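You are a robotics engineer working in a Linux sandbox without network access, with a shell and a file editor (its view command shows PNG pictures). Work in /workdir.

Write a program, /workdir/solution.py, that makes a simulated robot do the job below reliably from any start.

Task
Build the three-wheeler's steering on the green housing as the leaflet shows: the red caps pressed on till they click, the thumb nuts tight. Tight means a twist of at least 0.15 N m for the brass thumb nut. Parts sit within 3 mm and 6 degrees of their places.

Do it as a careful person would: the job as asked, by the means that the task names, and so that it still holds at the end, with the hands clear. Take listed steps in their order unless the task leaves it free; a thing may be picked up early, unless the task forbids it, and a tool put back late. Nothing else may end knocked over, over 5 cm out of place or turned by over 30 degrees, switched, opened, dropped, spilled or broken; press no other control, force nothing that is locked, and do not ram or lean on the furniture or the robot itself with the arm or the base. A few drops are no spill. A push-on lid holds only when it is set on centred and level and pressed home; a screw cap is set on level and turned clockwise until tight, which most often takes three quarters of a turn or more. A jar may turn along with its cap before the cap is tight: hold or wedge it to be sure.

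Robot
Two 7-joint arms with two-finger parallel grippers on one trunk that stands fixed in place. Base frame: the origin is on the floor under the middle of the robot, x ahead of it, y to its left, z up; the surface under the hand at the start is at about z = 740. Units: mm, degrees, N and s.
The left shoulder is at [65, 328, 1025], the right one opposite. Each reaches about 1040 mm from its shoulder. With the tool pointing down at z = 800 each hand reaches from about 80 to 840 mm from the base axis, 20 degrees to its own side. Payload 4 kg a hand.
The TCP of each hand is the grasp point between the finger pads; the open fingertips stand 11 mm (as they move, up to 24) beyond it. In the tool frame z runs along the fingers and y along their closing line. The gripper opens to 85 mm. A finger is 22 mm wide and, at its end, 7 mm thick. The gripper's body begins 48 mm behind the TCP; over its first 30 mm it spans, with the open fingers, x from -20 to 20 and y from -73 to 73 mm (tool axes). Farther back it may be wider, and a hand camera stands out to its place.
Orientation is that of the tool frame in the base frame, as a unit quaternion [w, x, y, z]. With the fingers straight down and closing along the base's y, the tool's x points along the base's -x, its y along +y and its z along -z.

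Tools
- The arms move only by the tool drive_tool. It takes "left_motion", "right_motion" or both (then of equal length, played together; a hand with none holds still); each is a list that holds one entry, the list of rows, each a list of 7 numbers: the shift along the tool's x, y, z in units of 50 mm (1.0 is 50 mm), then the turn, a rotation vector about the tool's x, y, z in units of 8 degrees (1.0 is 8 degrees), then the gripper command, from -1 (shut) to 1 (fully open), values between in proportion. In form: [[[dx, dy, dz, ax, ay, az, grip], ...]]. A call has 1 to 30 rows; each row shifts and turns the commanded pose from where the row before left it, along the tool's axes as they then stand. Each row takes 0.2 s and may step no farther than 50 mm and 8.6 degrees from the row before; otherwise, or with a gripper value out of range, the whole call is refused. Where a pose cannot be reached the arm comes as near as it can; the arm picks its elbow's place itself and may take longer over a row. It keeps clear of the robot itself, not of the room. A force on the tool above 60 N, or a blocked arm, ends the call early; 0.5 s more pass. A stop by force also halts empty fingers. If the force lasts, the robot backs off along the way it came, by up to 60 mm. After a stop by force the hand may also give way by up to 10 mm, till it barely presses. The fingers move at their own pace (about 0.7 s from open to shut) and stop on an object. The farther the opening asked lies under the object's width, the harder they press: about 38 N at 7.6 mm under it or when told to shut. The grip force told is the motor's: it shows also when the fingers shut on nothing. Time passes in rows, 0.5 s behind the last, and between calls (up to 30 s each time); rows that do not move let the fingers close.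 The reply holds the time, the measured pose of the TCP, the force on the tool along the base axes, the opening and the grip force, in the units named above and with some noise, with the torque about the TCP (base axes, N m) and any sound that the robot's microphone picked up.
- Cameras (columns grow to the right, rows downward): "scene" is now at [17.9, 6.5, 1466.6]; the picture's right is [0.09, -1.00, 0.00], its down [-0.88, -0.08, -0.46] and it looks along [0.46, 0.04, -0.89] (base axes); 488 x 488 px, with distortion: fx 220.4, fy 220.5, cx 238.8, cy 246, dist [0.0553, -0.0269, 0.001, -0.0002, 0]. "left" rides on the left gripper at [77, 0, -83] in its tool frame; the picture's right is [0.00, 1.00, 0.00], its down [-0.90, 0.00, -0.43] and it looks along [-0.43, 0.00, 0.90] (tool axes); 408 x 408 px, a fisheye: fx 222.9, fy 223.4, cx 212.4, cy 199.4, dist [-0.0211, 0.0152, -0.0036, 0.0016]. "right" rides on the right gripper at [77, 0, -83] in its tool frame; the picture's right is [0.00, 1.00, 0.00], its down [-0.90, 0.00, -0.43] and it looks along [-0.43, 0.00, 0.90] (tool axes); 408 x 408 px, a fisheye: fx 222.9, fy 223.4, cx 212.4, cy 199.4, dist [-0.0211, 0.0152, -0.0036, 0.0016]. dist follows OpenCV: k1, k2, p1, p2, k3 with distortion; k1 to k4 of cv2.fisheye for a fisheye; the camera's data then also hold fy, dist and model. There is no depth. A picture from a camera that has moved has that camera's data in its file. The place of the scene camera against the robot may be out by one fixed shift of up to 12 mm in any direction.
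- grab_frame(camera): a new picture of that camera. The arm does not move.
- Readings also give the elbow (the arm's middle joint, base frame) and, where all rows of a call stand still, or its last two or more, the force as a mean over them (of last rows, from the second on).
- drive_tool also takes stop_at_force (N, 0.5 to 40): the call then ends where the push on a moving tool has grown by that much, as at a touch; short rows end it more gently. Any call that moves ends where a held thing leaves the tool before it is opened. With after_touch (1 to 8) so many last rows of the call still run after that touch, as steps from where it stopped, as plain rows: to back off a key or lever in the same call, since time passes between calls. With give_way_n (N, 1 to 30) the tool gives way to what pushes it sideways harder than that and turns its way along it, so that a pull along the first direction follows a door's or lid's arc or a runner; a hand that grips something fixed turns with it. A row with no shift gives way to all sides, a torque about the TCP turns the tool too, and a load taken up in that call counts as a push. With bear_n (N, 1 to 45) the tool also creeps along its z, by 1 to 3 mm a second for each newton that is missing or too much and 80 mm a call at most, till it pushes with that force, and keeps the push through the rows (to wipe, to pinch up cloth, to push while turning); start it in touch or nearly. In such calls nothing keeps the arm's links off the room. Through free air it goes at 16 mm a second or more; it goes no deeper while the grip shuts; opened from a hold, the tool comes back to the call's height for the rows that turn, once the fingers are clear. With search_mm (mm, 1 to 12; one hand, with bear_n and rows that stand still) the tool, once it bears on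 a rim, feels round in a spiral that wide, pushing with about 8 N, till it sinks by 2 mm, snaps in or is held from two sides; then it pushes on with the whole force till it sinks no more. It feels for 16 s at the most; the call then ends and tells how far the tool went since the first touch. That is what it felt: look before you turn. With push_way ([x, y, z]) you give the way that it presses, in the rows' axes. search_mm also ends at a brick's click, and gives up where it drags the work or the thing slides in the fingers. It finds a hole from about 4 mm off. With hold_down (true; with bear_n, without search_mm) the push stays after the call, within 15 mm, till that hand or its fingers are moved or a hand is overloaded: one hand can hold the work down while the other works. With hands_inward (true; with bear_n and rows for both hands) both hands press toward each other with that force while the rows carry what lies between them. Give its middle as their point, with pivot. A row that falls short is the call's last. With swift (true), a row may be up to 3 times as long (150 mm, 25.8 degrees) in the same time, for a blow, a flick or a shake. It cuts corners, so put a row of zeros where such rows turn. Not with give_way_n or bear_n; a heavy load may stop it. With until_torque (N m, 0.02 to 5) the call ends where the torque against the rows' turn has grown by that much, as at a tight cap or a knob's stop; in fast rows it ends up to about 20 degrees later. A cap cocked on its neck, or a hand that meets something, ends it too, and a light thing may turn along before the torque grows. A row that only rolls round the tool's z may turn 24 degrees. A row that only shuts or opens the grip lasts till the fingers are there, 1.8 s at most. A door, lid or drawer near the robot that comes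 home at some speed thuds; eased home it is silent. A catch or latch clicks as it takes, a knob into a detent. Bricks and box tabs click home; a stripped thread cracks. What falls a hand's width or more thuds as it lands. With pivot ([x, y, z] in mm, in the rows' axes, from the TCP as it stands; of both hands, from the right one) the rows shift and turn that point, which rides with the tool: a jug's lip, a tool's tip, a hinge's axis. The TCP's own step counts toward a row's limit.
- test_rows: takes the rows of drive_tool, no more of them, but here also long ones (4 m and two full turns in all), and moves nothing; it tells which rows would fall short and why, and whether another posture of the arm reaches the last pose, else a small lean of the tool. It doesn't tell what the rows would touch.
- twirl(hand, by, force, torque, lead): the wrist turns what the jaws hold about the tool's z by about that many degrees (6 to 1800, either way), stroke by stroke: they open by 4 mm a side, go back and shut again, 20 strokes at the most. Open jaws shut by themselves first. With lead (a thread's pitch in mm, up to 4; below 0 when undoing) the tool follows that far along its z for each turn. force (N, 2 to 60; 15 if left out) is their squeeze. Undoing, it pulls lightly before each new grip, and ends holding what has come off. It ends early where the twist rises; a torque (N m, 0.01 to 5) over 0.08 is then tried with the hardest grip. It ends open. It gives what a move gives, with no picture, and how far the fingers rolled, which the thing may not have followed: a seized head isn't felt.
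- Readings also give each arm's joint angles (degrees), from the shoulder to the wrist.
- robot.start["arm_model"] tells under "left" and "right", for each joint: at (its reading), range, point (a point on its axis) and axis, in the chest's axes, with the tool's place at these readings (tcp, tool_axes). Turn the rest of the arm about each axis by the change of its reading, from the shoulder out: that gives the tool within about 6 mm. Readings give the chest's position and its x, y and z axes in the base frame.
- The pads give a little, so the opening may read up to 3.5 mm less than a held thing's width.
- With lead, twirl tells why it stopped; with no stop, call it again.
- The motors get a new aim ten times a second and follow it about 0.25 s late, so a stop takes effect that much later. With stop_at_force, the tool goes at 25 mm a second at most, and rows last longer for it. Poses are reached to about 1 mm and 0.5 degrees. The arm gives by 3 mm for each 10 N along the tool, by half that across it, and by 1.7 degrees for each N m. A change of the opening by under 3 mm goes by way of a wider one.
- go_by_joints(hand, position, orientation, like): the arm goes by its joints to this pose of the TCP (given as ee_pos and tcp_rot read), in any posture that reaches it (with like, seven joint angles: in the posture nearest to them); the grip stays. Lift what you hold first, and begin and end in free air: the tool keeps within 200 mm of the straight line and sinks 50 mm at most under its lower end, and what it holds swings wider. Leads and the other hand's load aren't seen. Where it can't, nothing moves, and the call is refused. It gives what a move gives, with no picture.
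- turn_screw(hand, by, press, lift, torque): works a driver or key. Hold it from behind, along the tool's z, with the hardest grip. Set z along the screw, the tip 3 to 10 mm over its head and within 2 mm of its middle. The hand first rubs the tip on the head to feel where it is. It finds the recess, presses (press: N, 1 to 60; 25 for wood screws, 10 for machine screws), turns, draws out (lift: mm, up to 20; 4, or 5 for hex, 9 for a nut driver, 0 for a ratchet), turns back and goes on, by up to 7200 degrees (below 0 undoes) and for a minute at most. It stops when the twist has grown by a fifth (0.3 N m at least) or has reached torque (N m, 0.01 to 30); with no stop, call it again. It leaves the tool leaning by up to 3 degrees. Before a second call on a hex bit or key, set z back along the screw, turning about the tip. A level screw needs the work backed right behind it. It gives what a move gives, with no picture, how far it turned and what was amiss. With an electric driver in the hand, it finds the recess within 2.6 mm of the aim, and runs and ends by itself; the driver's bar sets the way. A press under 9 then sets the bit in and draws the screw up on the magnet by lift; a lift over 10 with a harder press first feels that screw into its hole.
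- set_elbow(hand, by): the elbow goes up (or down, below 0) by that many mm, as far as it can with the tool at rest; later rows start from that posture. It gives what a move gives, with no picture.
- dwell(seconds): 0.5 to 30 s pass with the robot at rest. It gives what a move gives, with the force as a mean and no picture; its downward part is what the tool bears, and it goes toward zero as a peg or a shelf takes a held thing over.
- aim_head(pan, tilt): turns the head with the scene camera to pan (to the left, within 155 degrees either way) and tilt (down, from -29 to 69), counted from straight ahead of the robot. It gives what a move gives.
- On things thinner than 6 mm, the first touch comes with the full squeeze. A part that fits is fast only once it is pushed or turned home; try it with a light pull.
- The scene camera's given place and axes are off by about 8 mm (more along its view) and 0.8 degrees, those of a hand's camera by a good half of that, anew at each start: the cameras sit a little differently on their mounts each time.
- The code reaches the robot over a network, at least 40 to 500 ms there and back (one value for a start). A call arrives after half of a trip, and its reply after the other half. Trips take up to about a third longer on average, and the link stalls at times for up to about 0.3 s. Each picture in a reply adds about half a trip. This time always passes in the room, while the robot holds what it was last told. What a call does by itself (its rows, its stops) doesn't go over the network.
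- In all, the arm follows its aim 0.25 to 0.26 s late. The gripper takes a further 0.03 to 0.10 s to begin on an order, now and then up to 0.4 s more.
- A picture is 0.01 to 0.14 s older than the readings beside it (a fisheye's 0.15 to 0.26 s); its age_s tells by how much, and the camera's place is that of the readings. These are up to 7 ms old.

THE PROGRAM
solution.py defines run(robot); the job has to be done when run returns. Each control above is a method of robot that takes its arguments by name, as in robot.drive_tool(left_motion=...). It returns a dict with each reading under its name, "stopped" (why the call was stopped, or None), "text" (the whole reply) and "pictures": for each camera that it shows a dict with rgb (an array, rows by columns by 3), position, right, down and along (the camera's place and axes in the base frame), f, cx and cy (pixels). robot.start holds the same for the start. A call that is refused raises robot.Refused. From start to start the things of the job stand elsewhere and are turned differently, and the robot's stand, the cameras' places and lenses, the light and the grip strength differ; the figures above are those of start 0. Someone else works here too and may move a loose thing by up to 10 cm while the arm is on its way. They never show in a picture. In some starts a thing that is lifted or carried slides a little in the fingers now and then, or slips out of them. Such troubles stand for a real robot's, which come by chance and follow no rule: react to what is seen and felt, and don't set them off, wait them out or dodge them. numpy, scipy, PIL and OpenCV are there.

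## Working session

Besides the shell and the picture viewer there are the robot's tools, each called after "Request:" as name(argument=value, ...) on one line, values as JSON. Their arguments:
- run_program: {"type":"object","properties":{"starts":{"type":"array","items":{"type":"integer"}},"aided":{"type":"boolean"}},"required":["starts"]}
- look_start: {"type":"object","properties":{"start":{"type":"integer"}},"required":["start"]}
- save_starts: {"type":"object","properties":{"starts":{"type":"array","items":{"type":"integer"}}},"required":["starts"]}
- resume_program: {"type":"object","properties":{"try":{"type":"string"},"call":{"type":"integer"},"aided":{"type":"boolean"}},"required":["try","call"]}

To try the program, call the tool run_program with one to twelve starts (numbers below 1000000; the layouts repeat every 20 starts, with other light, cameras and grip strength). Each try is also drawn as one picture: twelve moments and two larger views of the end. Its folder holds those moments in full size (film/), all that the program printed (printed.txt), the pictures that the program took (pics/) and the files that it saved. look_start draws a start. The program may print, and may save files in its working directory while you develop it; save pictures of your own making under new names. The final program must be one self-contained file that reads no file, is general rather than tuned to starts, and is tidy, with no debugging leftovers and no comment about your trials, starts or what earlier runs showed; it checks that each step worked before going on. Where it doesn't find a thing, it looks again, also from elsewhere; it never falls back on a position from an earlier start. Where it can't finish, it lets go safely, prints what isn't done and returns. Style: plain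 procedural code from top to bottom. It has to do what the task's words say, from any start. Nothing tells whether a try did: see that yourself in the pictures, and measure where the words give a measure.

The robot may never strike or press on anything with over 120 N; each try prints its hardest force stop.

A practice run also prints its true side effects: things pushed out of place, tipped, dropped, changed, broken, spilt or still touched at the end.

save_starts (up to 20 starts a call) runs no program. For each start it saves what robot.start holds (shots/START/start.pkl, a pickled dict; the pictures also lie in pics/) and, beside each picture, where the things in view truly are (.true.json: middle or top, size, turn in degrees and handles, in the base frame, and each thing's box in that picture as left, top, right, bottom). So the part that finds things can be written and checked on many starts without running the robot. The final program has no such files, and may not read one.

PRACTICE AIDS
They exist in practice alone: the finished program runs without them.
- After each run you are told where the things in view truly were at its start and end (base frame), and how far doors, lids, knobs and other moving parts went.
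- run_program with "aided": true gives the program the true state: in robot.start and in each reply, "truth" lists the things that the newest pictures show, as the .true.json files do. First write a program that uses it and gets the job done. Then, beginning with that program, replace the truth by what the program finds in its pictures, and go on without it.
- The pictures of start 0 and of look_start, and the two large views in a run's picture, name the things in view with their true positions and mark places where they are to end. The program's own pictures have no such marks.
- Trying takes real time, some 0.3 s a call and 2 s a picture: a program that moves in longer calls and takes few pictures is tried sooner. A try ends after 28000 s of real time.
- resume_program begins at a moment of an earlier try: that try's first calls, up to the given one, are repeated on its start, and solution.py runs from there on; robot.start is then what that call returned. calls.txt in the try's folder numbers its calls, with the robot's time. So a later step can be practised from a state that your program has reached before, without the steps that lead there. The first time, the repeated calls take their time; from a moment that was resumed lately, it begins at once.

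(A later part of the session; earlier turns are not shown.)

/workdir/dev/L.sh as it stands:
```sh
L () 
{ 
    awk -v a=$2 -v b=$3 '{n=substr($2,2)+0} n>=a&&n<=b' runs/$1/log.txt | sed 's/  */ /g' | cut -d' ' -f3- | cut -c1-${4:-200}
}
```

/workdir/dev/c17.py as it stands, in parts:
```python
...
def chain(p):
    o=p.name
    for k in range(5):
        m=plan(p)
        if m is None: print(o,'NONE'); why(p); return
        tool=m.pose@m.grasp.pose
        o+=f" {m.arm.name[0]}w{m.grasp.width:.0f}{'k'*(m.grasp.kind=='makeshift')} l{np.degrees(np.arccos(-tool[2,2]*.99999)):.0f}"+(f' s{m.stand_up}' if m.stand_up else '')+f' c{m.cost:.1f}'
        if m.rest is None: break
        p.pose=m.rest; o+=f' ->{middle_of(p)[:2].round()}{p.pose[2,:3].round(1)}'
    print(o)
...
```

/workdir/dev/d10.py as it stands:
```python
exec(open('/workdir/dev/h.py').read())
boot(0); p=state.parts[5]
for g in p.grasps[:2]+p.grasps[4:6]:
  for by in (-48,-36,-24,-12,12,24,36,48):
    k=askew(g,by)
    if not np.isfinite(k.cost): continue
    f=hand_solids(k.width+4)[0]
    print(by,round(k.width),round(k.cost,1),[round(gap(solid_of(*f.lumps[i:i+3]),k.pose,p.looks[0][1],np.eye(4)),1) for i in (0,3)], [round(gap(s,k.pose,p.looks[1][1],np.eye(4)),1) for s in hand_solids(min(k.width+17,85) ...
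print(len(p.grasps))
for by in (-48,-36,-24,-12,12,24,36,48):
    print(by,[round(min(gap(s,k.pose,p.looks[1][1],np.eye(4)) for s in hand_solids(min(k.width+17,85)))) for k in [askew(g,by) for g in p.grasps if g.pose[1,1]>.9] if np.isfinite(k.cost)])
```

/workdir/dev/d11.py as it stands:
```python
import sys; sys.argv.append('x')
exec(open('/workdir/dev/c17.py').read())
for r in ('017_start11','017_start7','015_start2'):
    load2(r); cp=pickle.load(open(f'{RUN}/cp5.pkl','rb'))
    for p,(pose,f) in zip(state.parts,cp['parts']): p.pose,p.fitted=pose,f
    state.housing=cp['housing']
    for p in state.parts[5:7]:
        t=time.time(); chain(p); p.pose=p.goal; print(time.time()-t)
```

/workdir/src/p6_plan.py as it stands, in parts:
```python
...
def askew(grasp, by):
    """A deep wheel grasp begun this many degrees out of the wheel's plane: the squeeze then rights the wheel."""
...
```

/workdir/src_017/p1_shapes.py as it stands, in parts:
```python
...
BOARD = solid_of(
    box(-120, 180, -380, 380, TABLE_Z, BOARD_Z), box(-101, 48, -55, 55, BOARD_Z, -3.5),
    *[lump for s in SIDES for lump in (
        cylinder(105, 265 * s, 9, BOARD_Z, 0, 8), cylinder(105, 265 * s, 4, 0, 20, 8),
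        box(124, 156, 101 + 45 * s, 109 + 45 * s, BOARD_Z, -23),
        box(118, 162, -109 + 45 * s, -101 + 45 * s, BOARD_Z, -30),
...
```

```bash
cd /workdir && export OMP_NUM_THREADS=1 OPENBLAS_NUM_THREADS=1 && sed -i "s/(f' s{m.stand_up}' if m.stand_up else '')/(f' s{angle(m.begun.pose,m.grasp.pose):.0f}' if m.begun is not m.grasp else '')/" dev/c17.py && python3 dev/d11.py; sed -i 's/(-48,-36,-24,-12,12,24,36,48)/(12,24,36,48)/; s/state.parts\[5\]/state.parts[6]/' dev/d10.py; python3 dev/d10.py | tail -4
```

```text
knuckle lw24 l39 s12 c1.4
0.09907770156860352
knuckle rw24 l38 s12 c1.5
0.13603734970092773
knuckle lw24 l36 s36 c2.6
0.11028790473937988
knuckle rw24 l36 c3.0
0.11206173896789551
knuckle lw24 l58 s36 c13.7 ->[-260.  200.][-0.8  0.6  0. ] lw24 l67 c5.6
0.8888344764709473
knuckle rw24 l35 s24 c1.4
0.1584312915802002
12 [8, 8, 8, 9, 9, 10, 10, 10, 9, 9, 8, 8, 8, 8, 8, 9, 5, 7, 9, 8, 8]
24 [11, 11, 10, 10, 11, 13, 14, 13, 11, 10, 10, 11, 11, 11, 10, 6, 5, 5, 8, 10, 11]
36 [15, 14, 14, 14, 15, 17, 19, 17, 15, 14, 14, 14, 15, 14, 14, 8, 2, 4, 11, 14, 14]
48 [16, 19, 18, 19, 19, 18, 18, 18, 19, 19, 18, 19, 16, 19, 18, 11, 4, 7, 14, 18, 19]
```

Request:
run_program(starts=[2,4,5,7,9,10,11,12], aided=true)

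```text
start 2: the program ran to its end; ended at 677 s after 305 calls; force stops 0; side effects: knuckle is still touched; picture: runs/018_start2/film.png
truly, at the start (base frame, mm): white nylon bush middle [566.0, 231.0, 762.0], turned -90.0 degrees; pink wheel knuckle middle [796.0, 519.0, 769.0], turned -2.0 degrees; yellow return block middle [524.0, 124.0, 760.0], turned -66.0 degrees; white nylon bush middle [566.0, -159.0, 762.0], turned -90.0 degrees; pink wheel knuckle middle [693.0, -305.0, 782.0], turned -7.0 degrees; yellow return block middle [628.0, -281.0, 760.0], turned -90.0 degrees; silver track rod middle [621.0, 457.0, 750.0], turned -18.0 degrees; blue clamp plate middle [776.0, -69.0, 766.0], turned -90.0 degrees; orange reflector middle [470.0, -15.0, 754.0], turned -177.0 degrees; red push-on cap middle [566.0, 291.0, 766.0], turned 90.0 degrees; brass thumb nut middle [566.0, 351.0, 766.0], turned 90.0 degrees; red push-on cap middle [566.0, -219.0, 766.0], turned 90.0 degrees; brass thumb nut middle [566.0, -279.0, 766.0], turned 90.0 degrees; green steering housing middle [637.0, 36.0, 811.0], turned -90.0 degrees; steering board middle [666.0, 36.0, 776.0], turned -90.0 degrees
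truly, at the end (base frame, mm): pink wheel knuckle middle [775.0, 513.0, 769.0], turned -56.0 degrees; yellow return block middle [524.0, 124.0, 760.0], turned -66.0 degrees; pink wheel knuckle middle [611.0, -308.0, 793.0], turned -5.0 degrees; yellow return block middle [626.0, -281.0, 760.0], turned -95.0 degrees; silver track rod middle [621.0, 457.0, 750.0], turned -18.0 degrees; blue clamp plate middle [776.0, -69.0, 766.0], turned -90.0 degrees; orange reflector middle [470.0, -15.0, 754.0], turned -177.0 degrees; brass thumb nut middle [566.0, 351.0, 766.0], turned 90.0 degrees; red push-on cap middle [566.0, -219.0, 766.0], turned 90.0 degrees; brass thumb nut middle [566.0, -279.0, 766.0], turned 90.0 degrees; teal t-shirt middle [776.0, -488.0, 775.0], its own corners (two of the hem, then the upper outer ends) [[781.0, -407.0, 742.0], [799.0, -483.0, 741.0], [678.0, -504.0, 741.0], [849.0, -427.0, 743.0]], the middle of its top edge [724.0, -580.0, 742.0], 17% lying open; green steering housing middle [637.0, 36.0, 811.0], turned -90.0 degrees; steering board middle [666.0, 36.0, 776.0], turned -90.0 degrees; yellow cloth middle [688.0, -712.0, 753.0], its own corners [[739.0, -764.0, 745.0], [782.0, -659.0, 741.0], [612.0, -619.0, 741.0], [596.0, -815.0, 741.0]], 40% lying open; steering leaflet middle [928.0, 36.0, 873.0], turned -90.0 degrees

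start 4: the program ran to its end; ended at 532 s after 248 calls; force stops 0; side effects: knuckle is still touched; picture: runs/018_start4/film.png
truly, at the start (base frame, mm): white nylon bush middle [516.0, 281.0, 762.0], turned -90.0 degrees; pink wheel knuckle middle [830.0, 401.0, 770.0], turned -12.0 degrees; yellow return block middle [558.0, 461.0, 760.0], turned 40.0 degrees; white nylon bush middle [516.0, -109.0, 762.0], turned -90.0 degrees; pink wheel knuckle middle [622.0, -276.0, 782.0], turned 131.0 degrees; yellow return block middle [468.0, -148.0, 760.0], turned -31.0 degrees; silver track rod middle [577.0, 264.0, 769.0], turned -106.0 degrees; blue clamp plate middle [726.0, -19.0, 766.0], turned -90.0 degrees; orange reflector middle [609.0, -71.0, 766.0], turned -171.0 degrees; red push-on cap middle [516.0, 341.0, 766.0], turned 90.0 degrees; brass thumb nut middle [516.0, 401.0, 766.0], turned 90.0 degrees; red push-on cap middle [516.0, -169.0, 766.0], turned 90.0 degrees; brass thumb nut middle [516.0, -229.0, 766.0], turned 90.0 degrees; green steering housing middle [588.0, 86.0, 811.0], turned -90.0 degrees; steering board middle [616.0, 86.0, 776.0], turned -90.0 degrees
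truly, at the end (base frame, mm): white nylon bush middle [516.0, 281.0, 762.0], turned -90.0 degrees; pink wheel knuckle middle [795.0, 441.0, 783.0], turned 0.0 degrees; yellow return block middle [558.0, 461.0, 760.0], turned 40.0 degrees; pink wheel knuckle middle [696.0, -299.0, 779.0], turned -141.0 degrees; yellow return block middle [468.0, -148.0, 760.0], turned -31.0 degrees; silver track rod middle [577.0, 264.0, 769.0], turned -106.0 degrees; blue clamp plate middle [726.0, -19.0, 766.0], turned -90.0 degrees; orange reflector middle [609.0, -71.0, 766.0], turned -171.0 degrees; red push-on cap middle [516.0, 341.0, 766.0], turned 90.0 degrees; brass thumb nut middle [516.0, 401.0, 766.0], turned 90.0 degrees; brass thumb nut middle [516.0, -229.0, 766.0], turned 90.0 degrees; teal t-shirt middle [726.0, -438.0, 775.0], its own corners (two of the hem, then the upper outer ends) [[731.0, -357.0, 742.0], [749.0, -433.0, 741.0], [628.0, -454.0, 741.0], [799.0, -377.0, 743.0]], the middle of its top edge [674.0, -530.0, 742.0], 17% lying open; yellow cloth middle [638.0, -662.0, 753.0], its own corners [[688.0, -714.0, 745.0], [732.0, -609.0, 741.0], [562.0, -570.0, 741.0], [546.0, -766.0, 741.0]], 40% lying open; green steering housing middle [588.0, 86.0, 811.0], turned -90.0 degrees; steering board middle [616.0, 86.0, 776.0], turned -90.0 degrees; steering leaflet middle [878.0, 86.0, 873.0], turned -90.0 degrees

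start 5: the program ran to its end; ended at 663 s after 320 calls; force stops 0; side effects: none; picture: runs/018_start5/film.png
truly, at the start (base frame, mm): white nylon bush middle [516.0, 231.0, 762.0], turned -90.0 degrees; pink wheel knuckle middle [701.0, 502.0, 770.0], turned 65.0 degrees; yellow return block middle [478.0, 195.0, 760.0], turned 24.0 degrees; white nylon bush middle [516.0, -159.0, 762.0], turned -90.0 degrees; pink wheel knuckle middle [881.0, -200.0, 777.0], turned 90.0 degrees; yellow return block middle [664.0, 147.0, 760.0], turned -102.0 degrees; silver track rod middle [655.0, 252.0, 769.0], turned 2.0 degrees; blue clamp plate middle [726.0, -69.0, 766.0], turned -90.0 degrees; orange reflector middle [658.0, -14.0, 766.0], turned -85.0 degrees; red push-on cap middle [516.0, 291.0, 766.0], turned 90.0 degrees; brass thumb nut middle [516.0, 351.0, 766.0], turned 90.0 degrees; red push-on cap middle [516.0, -219.0, 766.0], turned 90.0 degrees; brass thumb nut middle [516.0, -279.0, 766.0], turned 90.0 degrees; green steering housing middle [588.0, 36.0, 811.0], turned -90.0 degrees; steering board middle [616.0, 36.0, 776.0], turned -90.0 degrees
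truly, at the end (base frame, mm): white nylon bush middle [518.0, 232.0, 762.0], turned -89.0 degrees; pink wheel knuckle middle [657.0, 467.0, 775.0], turned 4.0 degrees; yellow return block middle [481.0, 195.0, 760.0], turned 25.0 degrees; white nylon bush middle [523.0, -158.0, 762.0], turned -89.0 degrees; pink wheel knuckle middle [877.0, -195.0, 777.0], turned 90.0 degrees; yellow return block middle [667.0, 150.0, 760.0], turned -101.0 degrees; silver track rod middle [657.0, 254.0, 769.0], turned 3.0 degrees; blue clamp plate middle [732.0, -66.0, 766.0], turned -89.0 degrees; orange reflector middle [663.0, -12.0, 766.0], turned -85.0 degrees; red push-on cap middle [518.0, 292.0, 766.0], turned 91.0 degrees; brass thumb nut middle [517.0, 352.0, 766.0], turned 91.0 degrees; red push-on cap middle [524.0, -218.0, 766.0], turned 90.0 degrees; brass thumb nut middle [524.0, -278.0, 766.0], turned 91.0 degrees; steering leaflet middle [878.0, 36.0, 873.0], turned -90.0 degrees; teal t-shirt middle [726.0, -488.0, 775.0], its own corners (two of the hem, then the upper outer ends) [[731.0, -407.0, 742.0], [749.0, -483.0, 741.0], [628.0, -504.0, 741.0], [799.0, -427.0, 743.0]], the middle of its top edge [674.0, -580.0, 742.0], 17% lying open; steering board middle [621.0, 38.0, 776.0], turned -89.0 degrees

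start 7: the program ran to its end; ended at 770 s after 354 calls; force stops 0; side effects: knuckle is still touched; picture: runs/018_start7/film.png
truly, at the start (base frame, mm): white nylon bush middle [516.0, 231.0, 762.0], turned -90.0 degrees; pink wheel knuckle middle [629.0, 496.0, 770.0], turned 145.0 degrees; yellow return block middle [707.0, 255.0, 760.0], turned 13.0 degrees; white nylon bush middle [516.0, -159.0, 762.0], turned -90.0 degrees; pink wheel knuckle middle [711.0, -316.0, 782.0], turned 73.0 degrees; yellow return block middle [637.0, -137.0, 760.0], turned -45.0 degrees; silver track rod middle [726.0, 141.0, 772.0], turned -90.0 degrees; blue clamp plate middle [726.0, -69.0, 766.0], turned -90.0 degrees; orange reflector middle [428.0, -280.0, 754.0], turned 7.0 degrees; red push-on cap middle [516.0, 291.0, 766.0], turned 90.0 degrees; brass thumb nut middle [516.0, 351.0, 766.0], turned 90.0 degrees; red push-on cap middle [516.0, -219.0, 766.0], turned 90.0 degrees; brass thumb nut middle [516.0, -279.0, 766.0], turned 90.0 degrees; green steering housing middle [587.0, 36.0, 811.0], turned -90.0 degrees; steering board middle [616.0, 36.0, 776.0], turned -90.0 degrees
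truly, at the end (base frame, mm): white nylon bush middle [516.0, 231.0, 762.0], turned -90.0 degrees; pink wheel knuckle middle [632.0, 480.0, 770.0], turned 144.0 degrees; yellow return block middle [707.0, 255.0, 760.0], turned 13.0 degrees; white nylon bush middle [516.0, -159.0, 762.0], turned -90.0 degrees; pink wheel knuckle middle [711.0, -322.0, 808.0], turned 73.0 degrees; yellow return block middle [637.0, -137.0, 760.0], turned -45.0 degrees; silver track rod middle [726.0, 141.0, 772.0], turned -90.0 degrees; blue clamp plate middle [726.0, -69.0, 766.0], turned -90.0 degrees; orange reflector middle [428.0, -280.0, 754.0], turned 7.0 degrees; red push-on cap middle [516.0, 291.0, 766.0], turned 90.0 degrees; brass thumb nut middle [516.0, 351.0, 766.0], turned 90.0 degrees; red push-on cap middle [516.0, -219.0, 766.0], turned 90.0 degrees; brass thumb nut middle [516.0, -279.0, 766.0], turned 90.0 degrees; teal t-shirt middle [726.0, -488.0, 775.0], its own corners (two of the hem, then the upper outer ends) [[731.0, -407.0, 742.0], [749.0, -483.0, 741.0], [628.0, -504.0, 741.0], [799.0, -427.0, 743.0]], the middle of its top edge [674.0, -580.0, 742.0], 17% lying open; steering leaflet middle [878.0, 36.0, 873.0], turned -90.0 degrees; steering board middle [616.0, 36.0, 776.0], turned -90.0 degrees

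start 9: the program ran to its end; ended at 619 s after 325 calls; force stops 0; side effects: none; picture: runs/018_start9/film.png
truly, at the start (base frame, mm): white nylon bush middle [516.0, 131.0, 762.0], turned -90.0 degrees; pink wheel knuckle middle [574.0, 444.0, 770.0], turned -13.0 degrees; yellow return block middle [449.0, 195.0, 748.0], turned -7.0 degrees; white nylon bush middle [516.0, -259.0, 762.0], turned -90.0 degrees; pink wheel knuckle middle [727.0, -389.0, 782.0], turned -168.0 degrees; yellow return block middle [565.0, -233.0, 760.0], turned 47.0 degrees; silver track rod middle [658.0, 139.0, 769.0], turned 166.0 degrees; blue clamp plate middle [726.0, -169.0, 766.0], turned -90.0 degrees; orange reflector middle [648.0, -142.0, 766.0], turned 71.0 degrees; red push-on cap middle [516.0, 191.0, 766.0], turned 90.0 degrees; brass thumb nut middle [516.0, 251.0, 766.0], turned 90.0 degrees; red push-on cap middle [516.0, -319.0, 766.0], turned 90.0 degrees; brass thumb nut middle [516.0, -379.0, 766.0], turned 90.0 degrees; green steering housing middle [588.0, -64.0, 811.0], turned -90.0 degrees; steering board middle [616.0, -64.0, 776.0], turned -90.0 degrees
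truly, at the end (base frame, mm): pink wheel knuckle middle [577.0, 437.0, 770.0], turned -11.0 degrees; yellow return block middle [449.0, 195.0, 748.0], turned -7.0 degrees; white nylon bush middle [516.0, -259.0, 762.0], turned -90.0 degrees; pink wheel knuckle middle [660.0, -403.0, 787.0], turned 92.0 degrees; yellow return block middle [565.0, -233.0, 760.0], turned 47.0 degrees; silver track rod middle [658.0, 139.0, 769.0], turned 166.0 degrees; blue clamp plate middle [726.0, -169.0, 766.0], turned -90.0 degrees; orange reflector middle [648.0, -142.0, 766.0], turned 71.0 degrees; brass thumb nut middle [516.0, 251.0, 766.0], turned 90.0 degrees; red push-on cap middle [516.0, -319.0, 766.0], turned 90.0 degrees; brass thumb nut middle [516.0, -379.0, 766.0], turned 90.0 degrees; teal t-shirt middle [726.0, -588.0, 775.0], its own corners (two of the hem, then the upper outer ends) [[731.0, -507.0, 742.0], [749.0, -583.0, 741.0], [628.0, -604.0, 741.0], [799.0, -527.0, 743.0]], the middle of its top edge [674.0, -680.0, 742.0], 17% lying open; green steering housing middle [588.0, -64.0, 811.0], turned -90.0 degrees; steering board middle [616.0, -64.0, 776.0], turned -90.0 degrees; steering leaflet middle [878.0, -64.0, 873.0], turned -90.0 degrees; yellow cloth middle [638.0, -812.0, 753.0], its own corners [[688.0, -864.0, 745.0], [732.0, -759.0, 741.0], [562.0, -720.0, 741.0], [546.0, -916.0, 741.0]], 40% lying open

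start 10: the program ran to its end; ended at 766 s after 337 calls; force stops 0; side effects: none; picture: runs/018_start10/film.png
truly, at the start (base frame, mm): white nylon bush middle [516.0, 231.0, 762.0], turned -90.0 degrees; pink wheel knuckle middle [457.0, 245.0, 777.0], turned -2.0 degrees; yellow return block middle [635.0, 147.0, 760.0], turned 95.0 degrees; white nylon bush middle [516.0, -159.0, 762.0], turned -90.0 degrees; pink wheel knuckle middle [835.0, -224.0, 770.0], turned -5.0 degrees; yellow return block middle [452.0, -12.0, 748.0], turned 79.0 degrees; silver track rod middle [708.0, 219.0, 770.0], turned -84.0 degrees; blue clamp plate middle [726.0, -69.0, 766.0], turned -90.0 degrees; orange reflector middle [668.0, 80.0, 766.0], turned -14.0 degrees; red push-on cap middle [516.0, 291.0, 766.0], turned 90.0 degrees; brass thumb nut middle [516.0, 351.0, 766.0], turned 90.0 degrees; red push-on cap middle [516.0, -219.0, 766.0], turned 90.0 degrees; brass thumb nut middle [516.0, -279.0, 766.0], turned 90.0 degrees; green steering housing middle [588.0, 36.0, 811.0], turned -90.0 degrees; steering board middle [616.0, 36.0, 776.0], turned -90.0 degrees
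truly, at the end (base frame, mm): white nylon bush middle [516.0, 231.0, 762.0], turned -90.0 degrees; pink wheel knuckle middle [467.0, 240.0, 777.0], turned -3.0 degrees; yellow return block middle [635.0, 147.0, 760.0], turned 95.0 degrees; pink wheel knuckle middle [836.0, -230.0, 770.0], turned -12.0 degrees; yellow return block middle [452.0, -12.0, 748.0], turned 79.0 degrees; silver track rod middle [708.0, 219.0, 770.0], turned -84.0 degrees; blue clamp plate middle [726.0, -69.0, 766.0], turned -90.0 degrees; red push-on cap middle [516.0, 291.0, 766.0], turned 90.0 degrees; brass thumb nut middle [516.0, 351.0, 766.0], turned 90.0 degrees; brass thumb nut middle [516.0, -279.0, 766.0], turned 90.0 degrees; teal t-shirt middle [726.0, -488.0, 775.0], its own corners (two of the hem, then the upper outer ends) [[731.0, -407.0, 742.0], [749.0, -483.0, 741.0], [628.0, -504.0, 741.0], [799.0, -427.0, 743.0]], the middle of its top edge [674.0, -580.0, 742.0], 17% lying open; steering leaflet middle [880.0, 41.0, 873.0], turned -90.0 degrees; steering board middle [616.0, 36.0, 776.0], turned -90.0 degrees; green steering housing middle [588.0, 36.0, 811.0], turned -90.0 degrees

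start 11: the program ran to its end; ended at 751 s after 358 calls; force stops 0; side effects: none; picture: runs/018_start11/film.png
truly, at the start (base frame, mm): white nylon bush middle [516.0, 231.0, 762.0], turned -90.0 degrees; pink wheel knuckle middle [763.0, 343.0, 781.0], turned -78.0 degrees; yellow return block middle [661.0, 308.0, 760.0], turned 162.0 degrees; white nylon bush middle [516.0, -159.0, 762.0], turned -90.0 degrees; pink wheel knuckle middle [376.0, -50.0, 770.0], turned 7.0 degrees; yellow return block middle [580.0, -343.0, 760.0], turned -177.0 degrees; silver track rod middle [650.0, 201.0, 769.0], turned -39.0 degrees; blue clamp plate middle [726.0, -69.0, 766.0], turned -90.0 degrees; orange reflector middle [517.0, -370.0, 743.0], turned 125.0 degrees; red push-on cap middle [516.0, 291.0, 766.0], turned 90.0 degrees; brass thumb nut middle [516.0, 351.0, 766.0], turned 90.0 degrees; red push-on cap middle [516.0, -219.0, 766.0], turned 90.0 degrees; brass thumb nut middle [516.0, -279.0, 766.0], turned 90.0 degrees; green steering housing middle [587.0, 36.0, 811.0], turned -90.0 degrees; steering board middle [616.0, 36.0, 776.0], turned -90.0 degrees; steering leaflet middle [880.0, 35.0, 873.0], turned -90.0 degrees
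truly, at the end (base frame, mm): white nylon bush middle [499.0, 228.0, 762.0], turned -89.0 degrees; pink wheel knuckle middle [804.0, 303.0, 770.0], turned -174.0 degrees; yellow return block middle [643.0, 308.0, 760.0], turned 163.0 degrees; white nylon bush middle [509.0, -162.0, 762.0], turned -89.0 degrees; pink wheel knuckle middle [393.0, -52.0, 775.0], turned -146.0 degrees; yellow return block middle [578.0, -344.0, 760.0], turned -176.0 degrees; silver track rod middle [632.0, 203.0, 770.0], turned -38.0 degrees; blue clamp plate middle [717.0, -67.0, 766.0], turned -89.0 degrees; orange reflector middle [517.0, -371.0, 743.0], turned 125.0 degrees; brass thumb nut middle [497.0, 348.0, 766.0], turned 91.0 degrees; red push-on cap middle [511.0, -222.0, 766.0], turned 91.0 degrees; green steering housing middle [575.0, 35.0, 811.0], turned -89.0 degrees; steering board middle [604.0, 35.0, 776.0], turned -89.0 degrees

start 12: the program ran to its end; ended at 807 s after 357 calls; force stops 0; side effects: none; picture: runs/018_start12/film.png
truly, at the start (base frame, mm): white nylon bush middle [516.0, 181.0, 762.0], turned -90.0 degrees; pink wheel knuckle middle [616.0, 159.0, 782.0], turned -57.0 degrees; yellow return block middle [509.0, 357.0, 760.0], turned 4.0 degrees; white nylon bush middle [516.0, -209.0, 762.0], turned -90.0 degrees; pink wheel knuckle middle [881.0, -252.0, 770.0], turned -32.0 degrees; yellow return block middle [678.0, -94.0, 760.0], turned -179.0 degrees; silver track rod middle [689.0, 339.0, 769.0], turned -124.0 degrees; blue clamp plate middle [726.0, -119.0, 766.0], turned -90.0 degrees; orange reflector middle [611.0, -320.0, 766.0], turned 178.0 degrees; red push-on cap middle [516.0, 241.0, 766.0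], turned 90.0 degrees; brass thumb nut middle [516.0, 301.0, 766.0], turned 90.0 degrees; red push-on cap middle [516.0, -269.0, 766.0], turned 90.0 degrees; brass thumb nut middle [516.0, -329.0, 766.0], turned 90.0 degrees; green steering housing middle [588.0, -14.0, 811.0], turned -90.0 degrees; steering board middle [616.0, -14.0, 776.0], turned -90.0 degrees; steering leaflet middle [878.0, -14.0, 873.0], turned -90.0 degrees
truly, at the end (base frame, mm): white nylon bush middle [516.0, 181.0, 762.0], turned -90.0 degrees; pink wheel knuckle middle [680.0, 87.0, 782.0], turned -50.0 degrees; yellow return block middle [509.0, 357.0, 760.0], turned 4.0 degrees; white nylon bush middle [516.0, -209.0, 762.0], turned -90.0 degrees; pink wheel knuckle middle [839.0, -313.0, 770.0], turned -2.0 degrees; yellow return block middle [678.0, -94.0, 760.0], turned -179.0 degrees; silver track rod middle [689.0, 339.0, 769.0], turned -124.0 degrees; blue clamp plate middle [726.0, -119.0, 766.0], turned -90.0 degrees; orange reflector middle [611.0, -320.0, 766.0], turned 178.0 degrees; red push-on cap middle [516.0, 241.0, 766.0], turned 90.0 degrees; brass thumb nut middle [516.0, 301.0, 766.0], turned 90.0 degrees; brass thumb nut middle [516.0, -329.0, 766.0], turned 90.0 degrees; teal t-shirt middle [726.0, -538.0, 775.0], its own corners (two of the hem, then the upper outer ends) [[731.0, -457.0, 742.0], [749.0, -533.0, 741.0], [628.0, -554.0, 741.0], [799.0, -477.0, 743.0]], the middle of its top edge [674.0, -630.0, 742.0], 17% lying open; steering leaflet middle [878.0, -14.0, 873.0], turned -90.0 degrees; steering board middle [616.0, -14.0, 776.0], turned -90.0 degrees; green steering housing middle [588.0, -14.0, 811.0], turned -90.0 degrees
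```

```bash
cd /workdir
cat > dev/su.py <<'E'
import sys,glob,re
R=[]
for g in sys.argv[1:]:
  for r in sorted(glob.glob('runs/'+g)):
    L=[re.sub(' +',' ',l.strip()).split(' ',1)[1] for l in open(r+'/log.txt')]
    for i,l in enumerate(L):
        m=re.search(r'MOVE (\w+) 24 cost \S+ stand (\d+) tool (\[.*?\])',l)
        if m and 'knuckle' in L[i-1]:
            o=f"s{m[2]} {r[14:]} {l.split()[0]} t{re.search(r'tilt (\d+)',L[i-1])[1]} z{m[3][:-1].split()[-1]} {'G' if 'rest None' in l else 'R'} "
            seen=set()
            for k in L[i+1:i+16]:
                w=k.split()[1]
                if w=='=====': break
                if w in seen: continue
                seen.add(w)
                if w in('gripped','righted','lifted'): o+=w[0]+k.split()[2][:-1]+' '
                if w=='gripped' and float(k[:-1].split()[-1])<-2: o+='short'+k[:-1].split()[-1]+' '
                if w=='hold': o+='| '+k.split()[2]+' '+k.split('slid ')[1].split()[0]+str([round(float(x)) for x in k[k.rindex('[')+1:-1].split()]).replace(',','')+' '
                if w=='lowered': o+='low '+k[k.index('[')+1:].split()[2]
                if w in('!','TRAVEL','no'): o+=' !'+k[-120:][25:75]
            R.append(o)
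print('\n'.join(sorted(R,key=lambda o:o[:3])))
E
python3 dev/su.py '018*'
```

```text
s0 4 #183 t76 z-0.5 R 
s0 9 #156 t90 z-1. R g23.9 l23.9 | 0.82 0.83[0 0 0 0 0 -1] 
s12 11 #168 t36 z-0.9 R g24.1 short-3.3 r24.1 l24.1 | 0.74 0.76[0 0 -2 0 0 0] 
s12 12 #66 t34 z-0.9 R g25.4 short-2.6 r23.8 l23.8 | 0.78 0.78[-1 0 -3 1 -2 0] 
s12 12 #156 t145 z-0.9 R g24.0 short-4.9 r24.0 l24.0 | 0.82 0.83[-1 0 -2 1 0 0] 
s12 12 #209 t145 z-0.9 R g23.9 short-4.7 r23.9 l23.9 | 0.72 0.72[0 0 -2 0 0 0] 
s12 12 #267 t145 z-0.9 R g24.0 short-4.7 r24.0 l24.0 | 0.83 0.83[1 0 -2 -1 0 0] 
s12 12 #340 t145 z-0.9 R g24.1 short-3.3 r24.1 l24.1 | 0.82 0.82[0 0 -4 0 -2 0] 
s12 2 #70 t35 z-0.8 R g23.9 short-3.6 r23.9 l23.9 | 0.70 0.69[1 1 -3 0 0 1] 
s12 2 #225 t35 z-0.8 R g24.1 short-4.4 r24.1 l24.1 | 0.43 0.72[-3 0 -4 1 0 0] 
s12 4 #109 t90 z-0.8 R g24.2 short-3.8 r23.8 l23.8 | 0.76 0.76[0 0 -4 -1 0 0] 
s12 7 #62 t37 z-0.9 R g24.0 short-4.3 r24.0 l24.0 | 0.88 0.89[0 0 -4 0 0 0] 
s12 7 #159 t35 z-0.9 R g25.0 short-2.2 r23.8 l23.8 | 0.66 0.67[0 0 -2 1 0 0] 
s12 7 #183 t37 z-0.9 R g24.0 short-3.8 r24.0 l24.0 | 0.87 0.88[-1 0 -4 0 -1 0] 
s12 7 #244 t37 z-0.9 R g24.1 short-3.7 r24.1 l24.1 | 0.87 0.87[0 0 -3 0 0 0] 
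s12 9 #121 t145 z-0.9 R g24.0 short-4. r24.0 l24.0 | 0.81 0.82[0 0 -3 0 -1 0] 
s24 10 #87 t145 z-1. R g26.1 short-8.1 r24.2 l24.2 | 0.84 0.87[0 0 -4 1 -3 0] 
s24 10 #148 t145 z-1. R g25.7 short-7.9 r25.1 l24.1 | 0.83 0.87[0 0 -4 1 -4 0] 
s24 10 #176 t24 z-1. R g25.9 short-6.1 r24.8 l24.7 | 0.85 0.85[0 1 -3 -1 0 0] 
s24 10 #207 t145 z-1. R g25.2 short-9.1 r24.1 l24.1 | 0.85 0.88[0 0 -4 1 -2 0] 
s24 10 #231 t24 z-1. R g25.5 short-5.8 r25.0 l24.5 | 0.79 0.87[1 -1 -4 1 2 0] 
s24 10 #265 t145 z-1. R g26.5 short-7.9 r24.4 l24.2 | 0.81 0.84[-1 0 -4 1 -4 0] 
s24 10 #318 t145 z-1. R g24.2 short-9.3 r24.0 l24.0 | 0.81 0.83[0 0 -4 1 -3 0] 
s24 11 #52 t36 z-1. R g26.0 short-8.4 r24.5 l23.9 | 0.72 0.75[-2 -1 -3 1 -4 0] 
s24 11 #118 t36 z-1. R g24.1 short-11.3 r24.0 l24.0 | 0.70 0.73[-1 -1 -3 1 -2 0] 
s24 11 #148 t35 z-1. R g28.2 short-6.5 r24.1 l24.1 | 0.80 0.80[0 0 -4 0 -2 0] 
s24 11 #304 t145 z-1. R g26.2 short-8.3 r25.7 l23.9 | 0.75 0.77[1 0 -4 -1 0 0] 
s24 12 #96 t145 z-0.9 R g25.8 short-6.2 r24.9 l24.1 | 0.76 0.81[-3 0 -4 1 3 0] 
s24 12 #129 t34 z-1. R g27.6 short-7.1 r24.1 l24.1 | 0.77 0.78[-1 0 -4 1 0 0] 
s24 12 #184 t34 z-1. R g33.8 short-6.1 r24.0 l24.0 | 0.85 0.86[1 0 -2 0 2 0] 
s24 12 #306 t35 z-1. R g32.5 short-5.3 r23.9 l23.9 | 0.78 0.79[0 0 -3 -1 0 0] 
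s24 2 #52 t90 z-0.6 R 
s24 2 #135 t90 z-0.8 R g27.1 short-6.7 r25.0 l24.9 | 0.74 0.77[-2 0 -2 -2 -2 0] 
s24 2 #190 t90 z-0.9 R g26.5 short-7.7 r24.5 l23.7 | 0.81 0.83[1 0 -4 1 1 0] 
s24 2 #251 t90 z-0.9 R g27.9 short-6.8 r25.5 l25.0 | 0.82 0.84[0 -1 -3 2 2 0] 
s24 2 #290 t35 z-1. R g28.6 short-6.2 r24.1 l24.1 | 0.67 0.69[0 0 -4 1 0 0] 
s24 4 #232 t89 z-0.9 R g32.9 short-4.2 r24.1 l24.1 | 0.68 0.70[0 0 -4 1 0 0] 
s24 7 #126 t37 z-1. R g28.5 short-6.8 r24.3 l23.9 | 0.83 0.84[-1 0 -4 0 -1 0] 
s24 7 #269 t35 z-1. R g33.9 short-4.2 r23.6 l23.6 | 0.62 0.62[-1 0 -4 0 -2 0] 
s24 7 #295 t35 z-1. R g31.2 short-4.3 r24.0 l24.0 | 0.80 0.81[0 0 -4 0 0 0]  !: the arm was blocked (forearm on something outsid ! -0.4 -0.8] 156.53 2.28 [ 25.8 33.1 8.8 81.8 -43.1
s24 9 #63 t145 z-1. R  !2 0. -1. ] 14.89 1.28 [ 25.4 52.1 -34.3 72.7 30.1  !the arm was blocked (upper arm on something outsidg35.1 short-4.7 r24.1 l24.1 | 0.87 0.88[-1 0 -3 0 -1 0] 
s36 10 #54 t24 z-0.9 R g37.8 short-4.5 r23.9 l23.9 | 0.78 0.78[-1 0 -4 -1 -1 0] 
s36 10 #113 t24 z-0.8 R g29.1 short-3. r24.1 l24.1 | 0.26 0.56[-8 0 -3 -1 -3 0] 
s36 10 #287 t24 z-1. R g36.6 short-4.7 r26.5 l25.4 | 0.81 0.83[-1 2 -3 -3 -1 0] 
s36 11 #83 t35 z-1. R g37.6 short-7.7 r24.0 l24.0 | 0.71 0.72[0 0 -4 0 0 0]  !0.8] 9.58 1.20 [ 56.7 30.8 7. 134.7 -101.9 32. -11
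s36 4 #52 t37 z-0.9 R 
s36 4 #86 t37 z-0.9 R 
s36 4 #134 t35 z-0.9 R g33.0 short-9.3 r23.8 l23.8 | 0.80 0.80[2 0 -4 1 4 0] 
s36 4 #195 t89 z-0.9 R g40.0 short-6.9 r24.0 l24.0 | 0.81 0.81[2 1 -4 -1 2 0] 
s36 5 #58 t37 z-1. R g38.4 short-6.5 r24.3 l24.3 | 0.88 0.90[0 1 -4 -1 -1 0] 
s36 7 #96 t35 z-1. R g41.9 short-7.2 r24.0 l24.0 | 0.64 0.73[1 0 -27 0 170 2] 
s36 7 #216 t35 z-1. R g41.9 short-7.7 r24.0 l24.0 | 0.54 0.60[-1 0 -4 1 0 0] 
s36 9 #92 t35 z-1. R g43.9 short-6.8 r23.8 l23.8 | 0.82 0.83[-1 0 -4 1 -1 0] 
s36 9 #186 t145 z-1. R g44.0 short-6.1 r24.3 l24.1 | 0.86 0.88[1 0 -4 1 3 0] 
s36 9 #231 t145 z-1. R  !he arm was blocked (upper arm on something outside ! -0. -1.] 38.40 27.06 [ 28.1 40.8 -31.4 88. 26.1 5g43.7 short-6.1 r26.2 l26.2 | 0.85 0.87[-1 1 -1 -4 -1 0] 
s36 9 #282 t145 z-0.9 R g38.3 short-6.2 r25.2 l25.2 | 0.60 0.62[-1 1 -4 -2 -2 -1] 
s48 11 #204 t35 z-1. R g49.2 short-11.9 r25.0 l24.0 | 0.68 0.68[0 0 -4 0 -1 0] 
s48 11 #228 t36 z-0.9 R g46.4 short-9.6 r25.4 l24.0 | 0.75 0.81[1 -1 -4 1 -4 0] 
s48 12 #240 t35 z-1. R g53.5 short-10.1 r30.0 
s48 2 #97 t90 z-0.9 R 
s48 2 #113 t35 z-1. R g45.2 short-15.8 r35.9 
s48 2 #169 t35 z-1. R g45.2 short-16.5 r30.5 
s48 4 #68 t35 z-1. R g54.3 short-9.2 r30.1 
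s48 4 #154 t89 z-0.9 R g56.9 short-9.1 r31.2 
s48 7 #337 t35 z-1. R g53.8 short-11.6 r24.5 l24.1 | 0.54 0.70[1 0 -27 -1 169 2] 
```

```bash
cd /workdir && source dev/L.sh; L 018_start5 50 330 170 | grep -v elbow | head -40; echo; L 018_start4 50 100 170 | grep -v elbow; L 018_start4 180 190 170; L 018_start2 50 60 170;  L 018_start2 96 104 170; head -c 600 runs/018_start9/calls.txt; ls runs/018_start9
```

```text
#58 examined knuckle [103.3 450.9 -8.4] True
#58 ? knuckle [114.1 466.6 -21.6] tilt 37 [0.1 0.6 0.8] truth [114.3 466.1 -21.5] err [-0.3 0.5 -0.2] tilt 36 yaw 65.00
#58 MOVE left 24 cost 2.30 stand 36 tool [ 0.1 -0. -1. ] up [0.1 0.6 0.8]
#61 recheck 0.90 134.88 [ 0.1 -0.4 0. ]
#70 gripped 38.40 50.69 [ 2. 1.1 -6.5]
#71 righted 24.30
#72 lifted 24.30
#73 hold 0.88 144.78 [-0.1 0.4 -3.7 -0.6 -0.9 -0.3] slid 0.90 149.79 [ 0.1 0.6 -4.1 -0.9 -1. -0.3]
#73 intool knuckle [ 3.1 -23.5 32.7] err [0.5 0.4 0.3] tilt 11 11
#74 set down [122.9 502.7 -13.5] 0.81
#76 ===== knuckle 1
#83 examined knuckle [ 297.4 -230.2 -38.7] True
#83 ? knuckle [ 295. -235. -14.9] tilt 91 [ 0. 1. -0.] truth [ 294.9 -235.7 -14.8] err [ 0.1 0.7 -0.1] tilt 91 yaw 90.00
#83 MOVE right 7 cost 53.21 stand 0 tool [ 0.4 0.8 -0.5] up [ 0. 1. -0.]
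#88 recheck 0.80 73.65 [0.3 0. 0. ]
#95 gripped 8.00 7 [ 0.5 0.1 -0.1]
#95 draw out [ -0. -35. 0.]
#98 lifted 8.00
#99 hold 0.77 67.88 [ 0.6 0.7 -0.2 0.1 -0.4 -0.2] slid 0.78 69.42 [ 0.6 0.7 -0.3 0.1 -0.4 -0.2]
#99 intool knuckle [-15.4 2.4 45.3] err [0. 0. 0.5] tilt 91 91
#101 set down [ 284.1 -225.8 11.1] -28.77
#103 ===== knuckle 2
#118 examined knuckle [ 66.5 433.4 -39.6] True
#118 examined knuckle [107.5 457.2 -7. ] True
#118 ? knuckle [ 68.9 430.8 -16.4] tilt 90 [ 0. -1. -0.] truth [ 69.4 431.1 -16.5] err [-0.4 -0.3 0. ] tilt 90 yaw 14.00
#118 MOVE left 7 cost 51.14 stand 0 tool [ 0.2 -0.2 -1. ] up [ 0. -1. -0.]
#120 recheck 0.90 145.82 [ 0.4 -0.2 -0. ]
#125 gripped 8.10 7 [-0. 0.3 -0.3]
#126 lifted 8.10
#127 hold 0.83 135.46 [ 0.2 -0.1 -0.1 0.1 -0.3 -0. ] slid 0.83 135.49 [ 0.2 -0.1 -0.1 0.1 -0.3 -0. ]
#127 intool knuckle [31.2 -1.8 36.6] err [-0. -0. 0.] tilt 90 90
#129 set down [ 73.9 443.1 8.5] 0.30
#131 ===== knuckle 3
#138 examined knuckle [ 294.7 -229.4 -37. ] True
#138 ? knuckle [ 292.5 -233.3 -14.7] tilt 91 [ 0. 1. -0.] truth [ 291.9 -233.7 -14.8] err [0.6 0.4 0. ] tilt 91 yaw 90.00
#138 MOVE right 7 cost 53.12 stand 0 tool [ 0.4 0.8 -0.5] up [ 0. 1. -0.]
#143 recheck 0.78 69.19 [ 0.3 -0.3 0. ]
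#152 gripped 8.20 7 [ 0.3 0.4 -1.2]
#152 draw out [ -0. -35. 0.]
#155 lifted 8.20

#52 examined knuckle [226.6 321.7 -8.4] True
#52 ? knuckle [244.6 314.9 -21.8] tilt 37 [0.1 0.6 0.8] truth [244.6 314.8 -21.6] err [-0. 0.1 -0.1] tilt 36 yaw -12.00
#52 MOVE left 24 cost 4.63 stand 36 tool [ 0.1 0.3 -0.9] up [0.1 0.6 0.8]
#55 recheck 0.91 133.85 [8.5 3.9 0. ]
#55 ===== knuckle 1
#68 examined knuckle [ 20.3 -349.2 3.2] True
#68 ? knuckle [ 35.8 -361.5 -10.3] tilt 35 [ 0. -0.6 0.8] truth [ 35.7 -361.9 -10. ] err [ 0. 0.5 -0.3] tilt 35 yaw 131.00
#68 MOVE right 24 cost 3.50 stand 48 tool [ 0. -0.3 -1. ] up [ 0. -0.6 0.8]
#70 recheck 0.86 143.71 [ 0.2 -0.4 0. ]
#75 gripped 54.30 69.20 [ 1.2 -2. -9.2]
#76 righted 30.10
#79 ===== knuckle 2
#86 examined knuckle [227. 322. -7.7] True
#86 ? knuckle [232.8 318.9 -21.8] tilt 37 [0.1 0.6 0.8] truth [232.6 318.8 -21.6] err [ 0.2 0.1 -0.1] tilt 36 yaw -19.00
#86 MOVE left 24 cost 2.83 stand 36 tool [ 0.2 0.3 -0.9] up [0.1 0.6 0.8]
#91 recheck 0.60 54.72 [3. 3.6 0. ]
#91 ===== knuckle 3
#183 examined knuckle [188.6 357. -28.8] True
#183 examined knuckle [231.4 334.4 -7. ] True
#183 ? knuckle [193.5 353.5 -6.2] tilt 76 [-0.1 -1. 0.2] truth [193.7 353.9 -6.6] err [-0.1 -0.4 0.5] tilt 76 yaw 0.00
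#183 MOVE left 24 cost 53.38 stand 0 tool [ 0.1 0.8 -0.5] up [-0.1 -1. 0.2]
#187 elbow 28.20 0.10 0.00
#188 recheck 0.09 -76.99 [0.8 1.5 0. ]
#188 ===== knuckle 7
#52 examined knuckle [140.3 483.2 -11.7] True
#52 ? knuckle [160.4 482.7 -22.5] tilt 90 [-0.8 0.6 0. ] truth [160.9 482.8 -22.4] err [-0.4 -0.1 -0.1] tilt 90 yaw -2.00
#52 MOVE left 24 cost 2.86 stand 24 tool [ 0.1 0.8 -0.6] up [-0.8 0.6 0. ]
#55 recheck 0.77 79.43 [4.6 6.5 0. ]
#55 ===== knuckle 1
#97 examined knuckle [140.2 483.6 -10.3] True
#97 ? knuckle [157.3 488.1 -22.6] tilt 90 [-0.8 0.6 0. ] truth [157.9 487.8 -22.4] err [-0.6 0.3 -0.2] tilt 90 yaw -9.00
#97 MOVE left 24 cost 3.85 stand 48 tool [ 0.3 0.3 -0.9] up [-0.8 0.6 0. ]
#99 recheck 0.82 91.38 [8.7 4.1 0. ]
#99 ===== knuckle 3
1 10.7 s go_by_joints
2 21.1 s go_by_joints
3 22.2 s aim_head
4 22.2 s grab_frame
5 25.9 s drive_tool
6 25.9 s grab_frame
7 28.5 s drive_tool
8 28.6 s grab_frame
9 31.2 s drive_tool
10 31.2 s grab_frame
11 34.7 s drive_tool
12 34.7 s grab_frame
13 39.1 s drive_tool
14 40.8 s set_elbow
15 42.0 s drive_tool
16 42.0 s grab_frame
17 46.1 s drive_tool
18 46.1 s grab_frame
19 48.8 s drive_tool
20 48.8 s grab_frame
21 50.8 s drive_tool
22 50.9 s grab_frame
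23 53.3 s drive_tool
24 53.4 s grab_frame
25 56.1 s drive_tool
26 59.7 s drive_tool
27 59.7 s grab_frame
28 62.1 s drive_tool
29 62.2 s grab_framecalls.txt
data.pkl
film
film.png
log.txt
pics
printed.txt
solution.py
```

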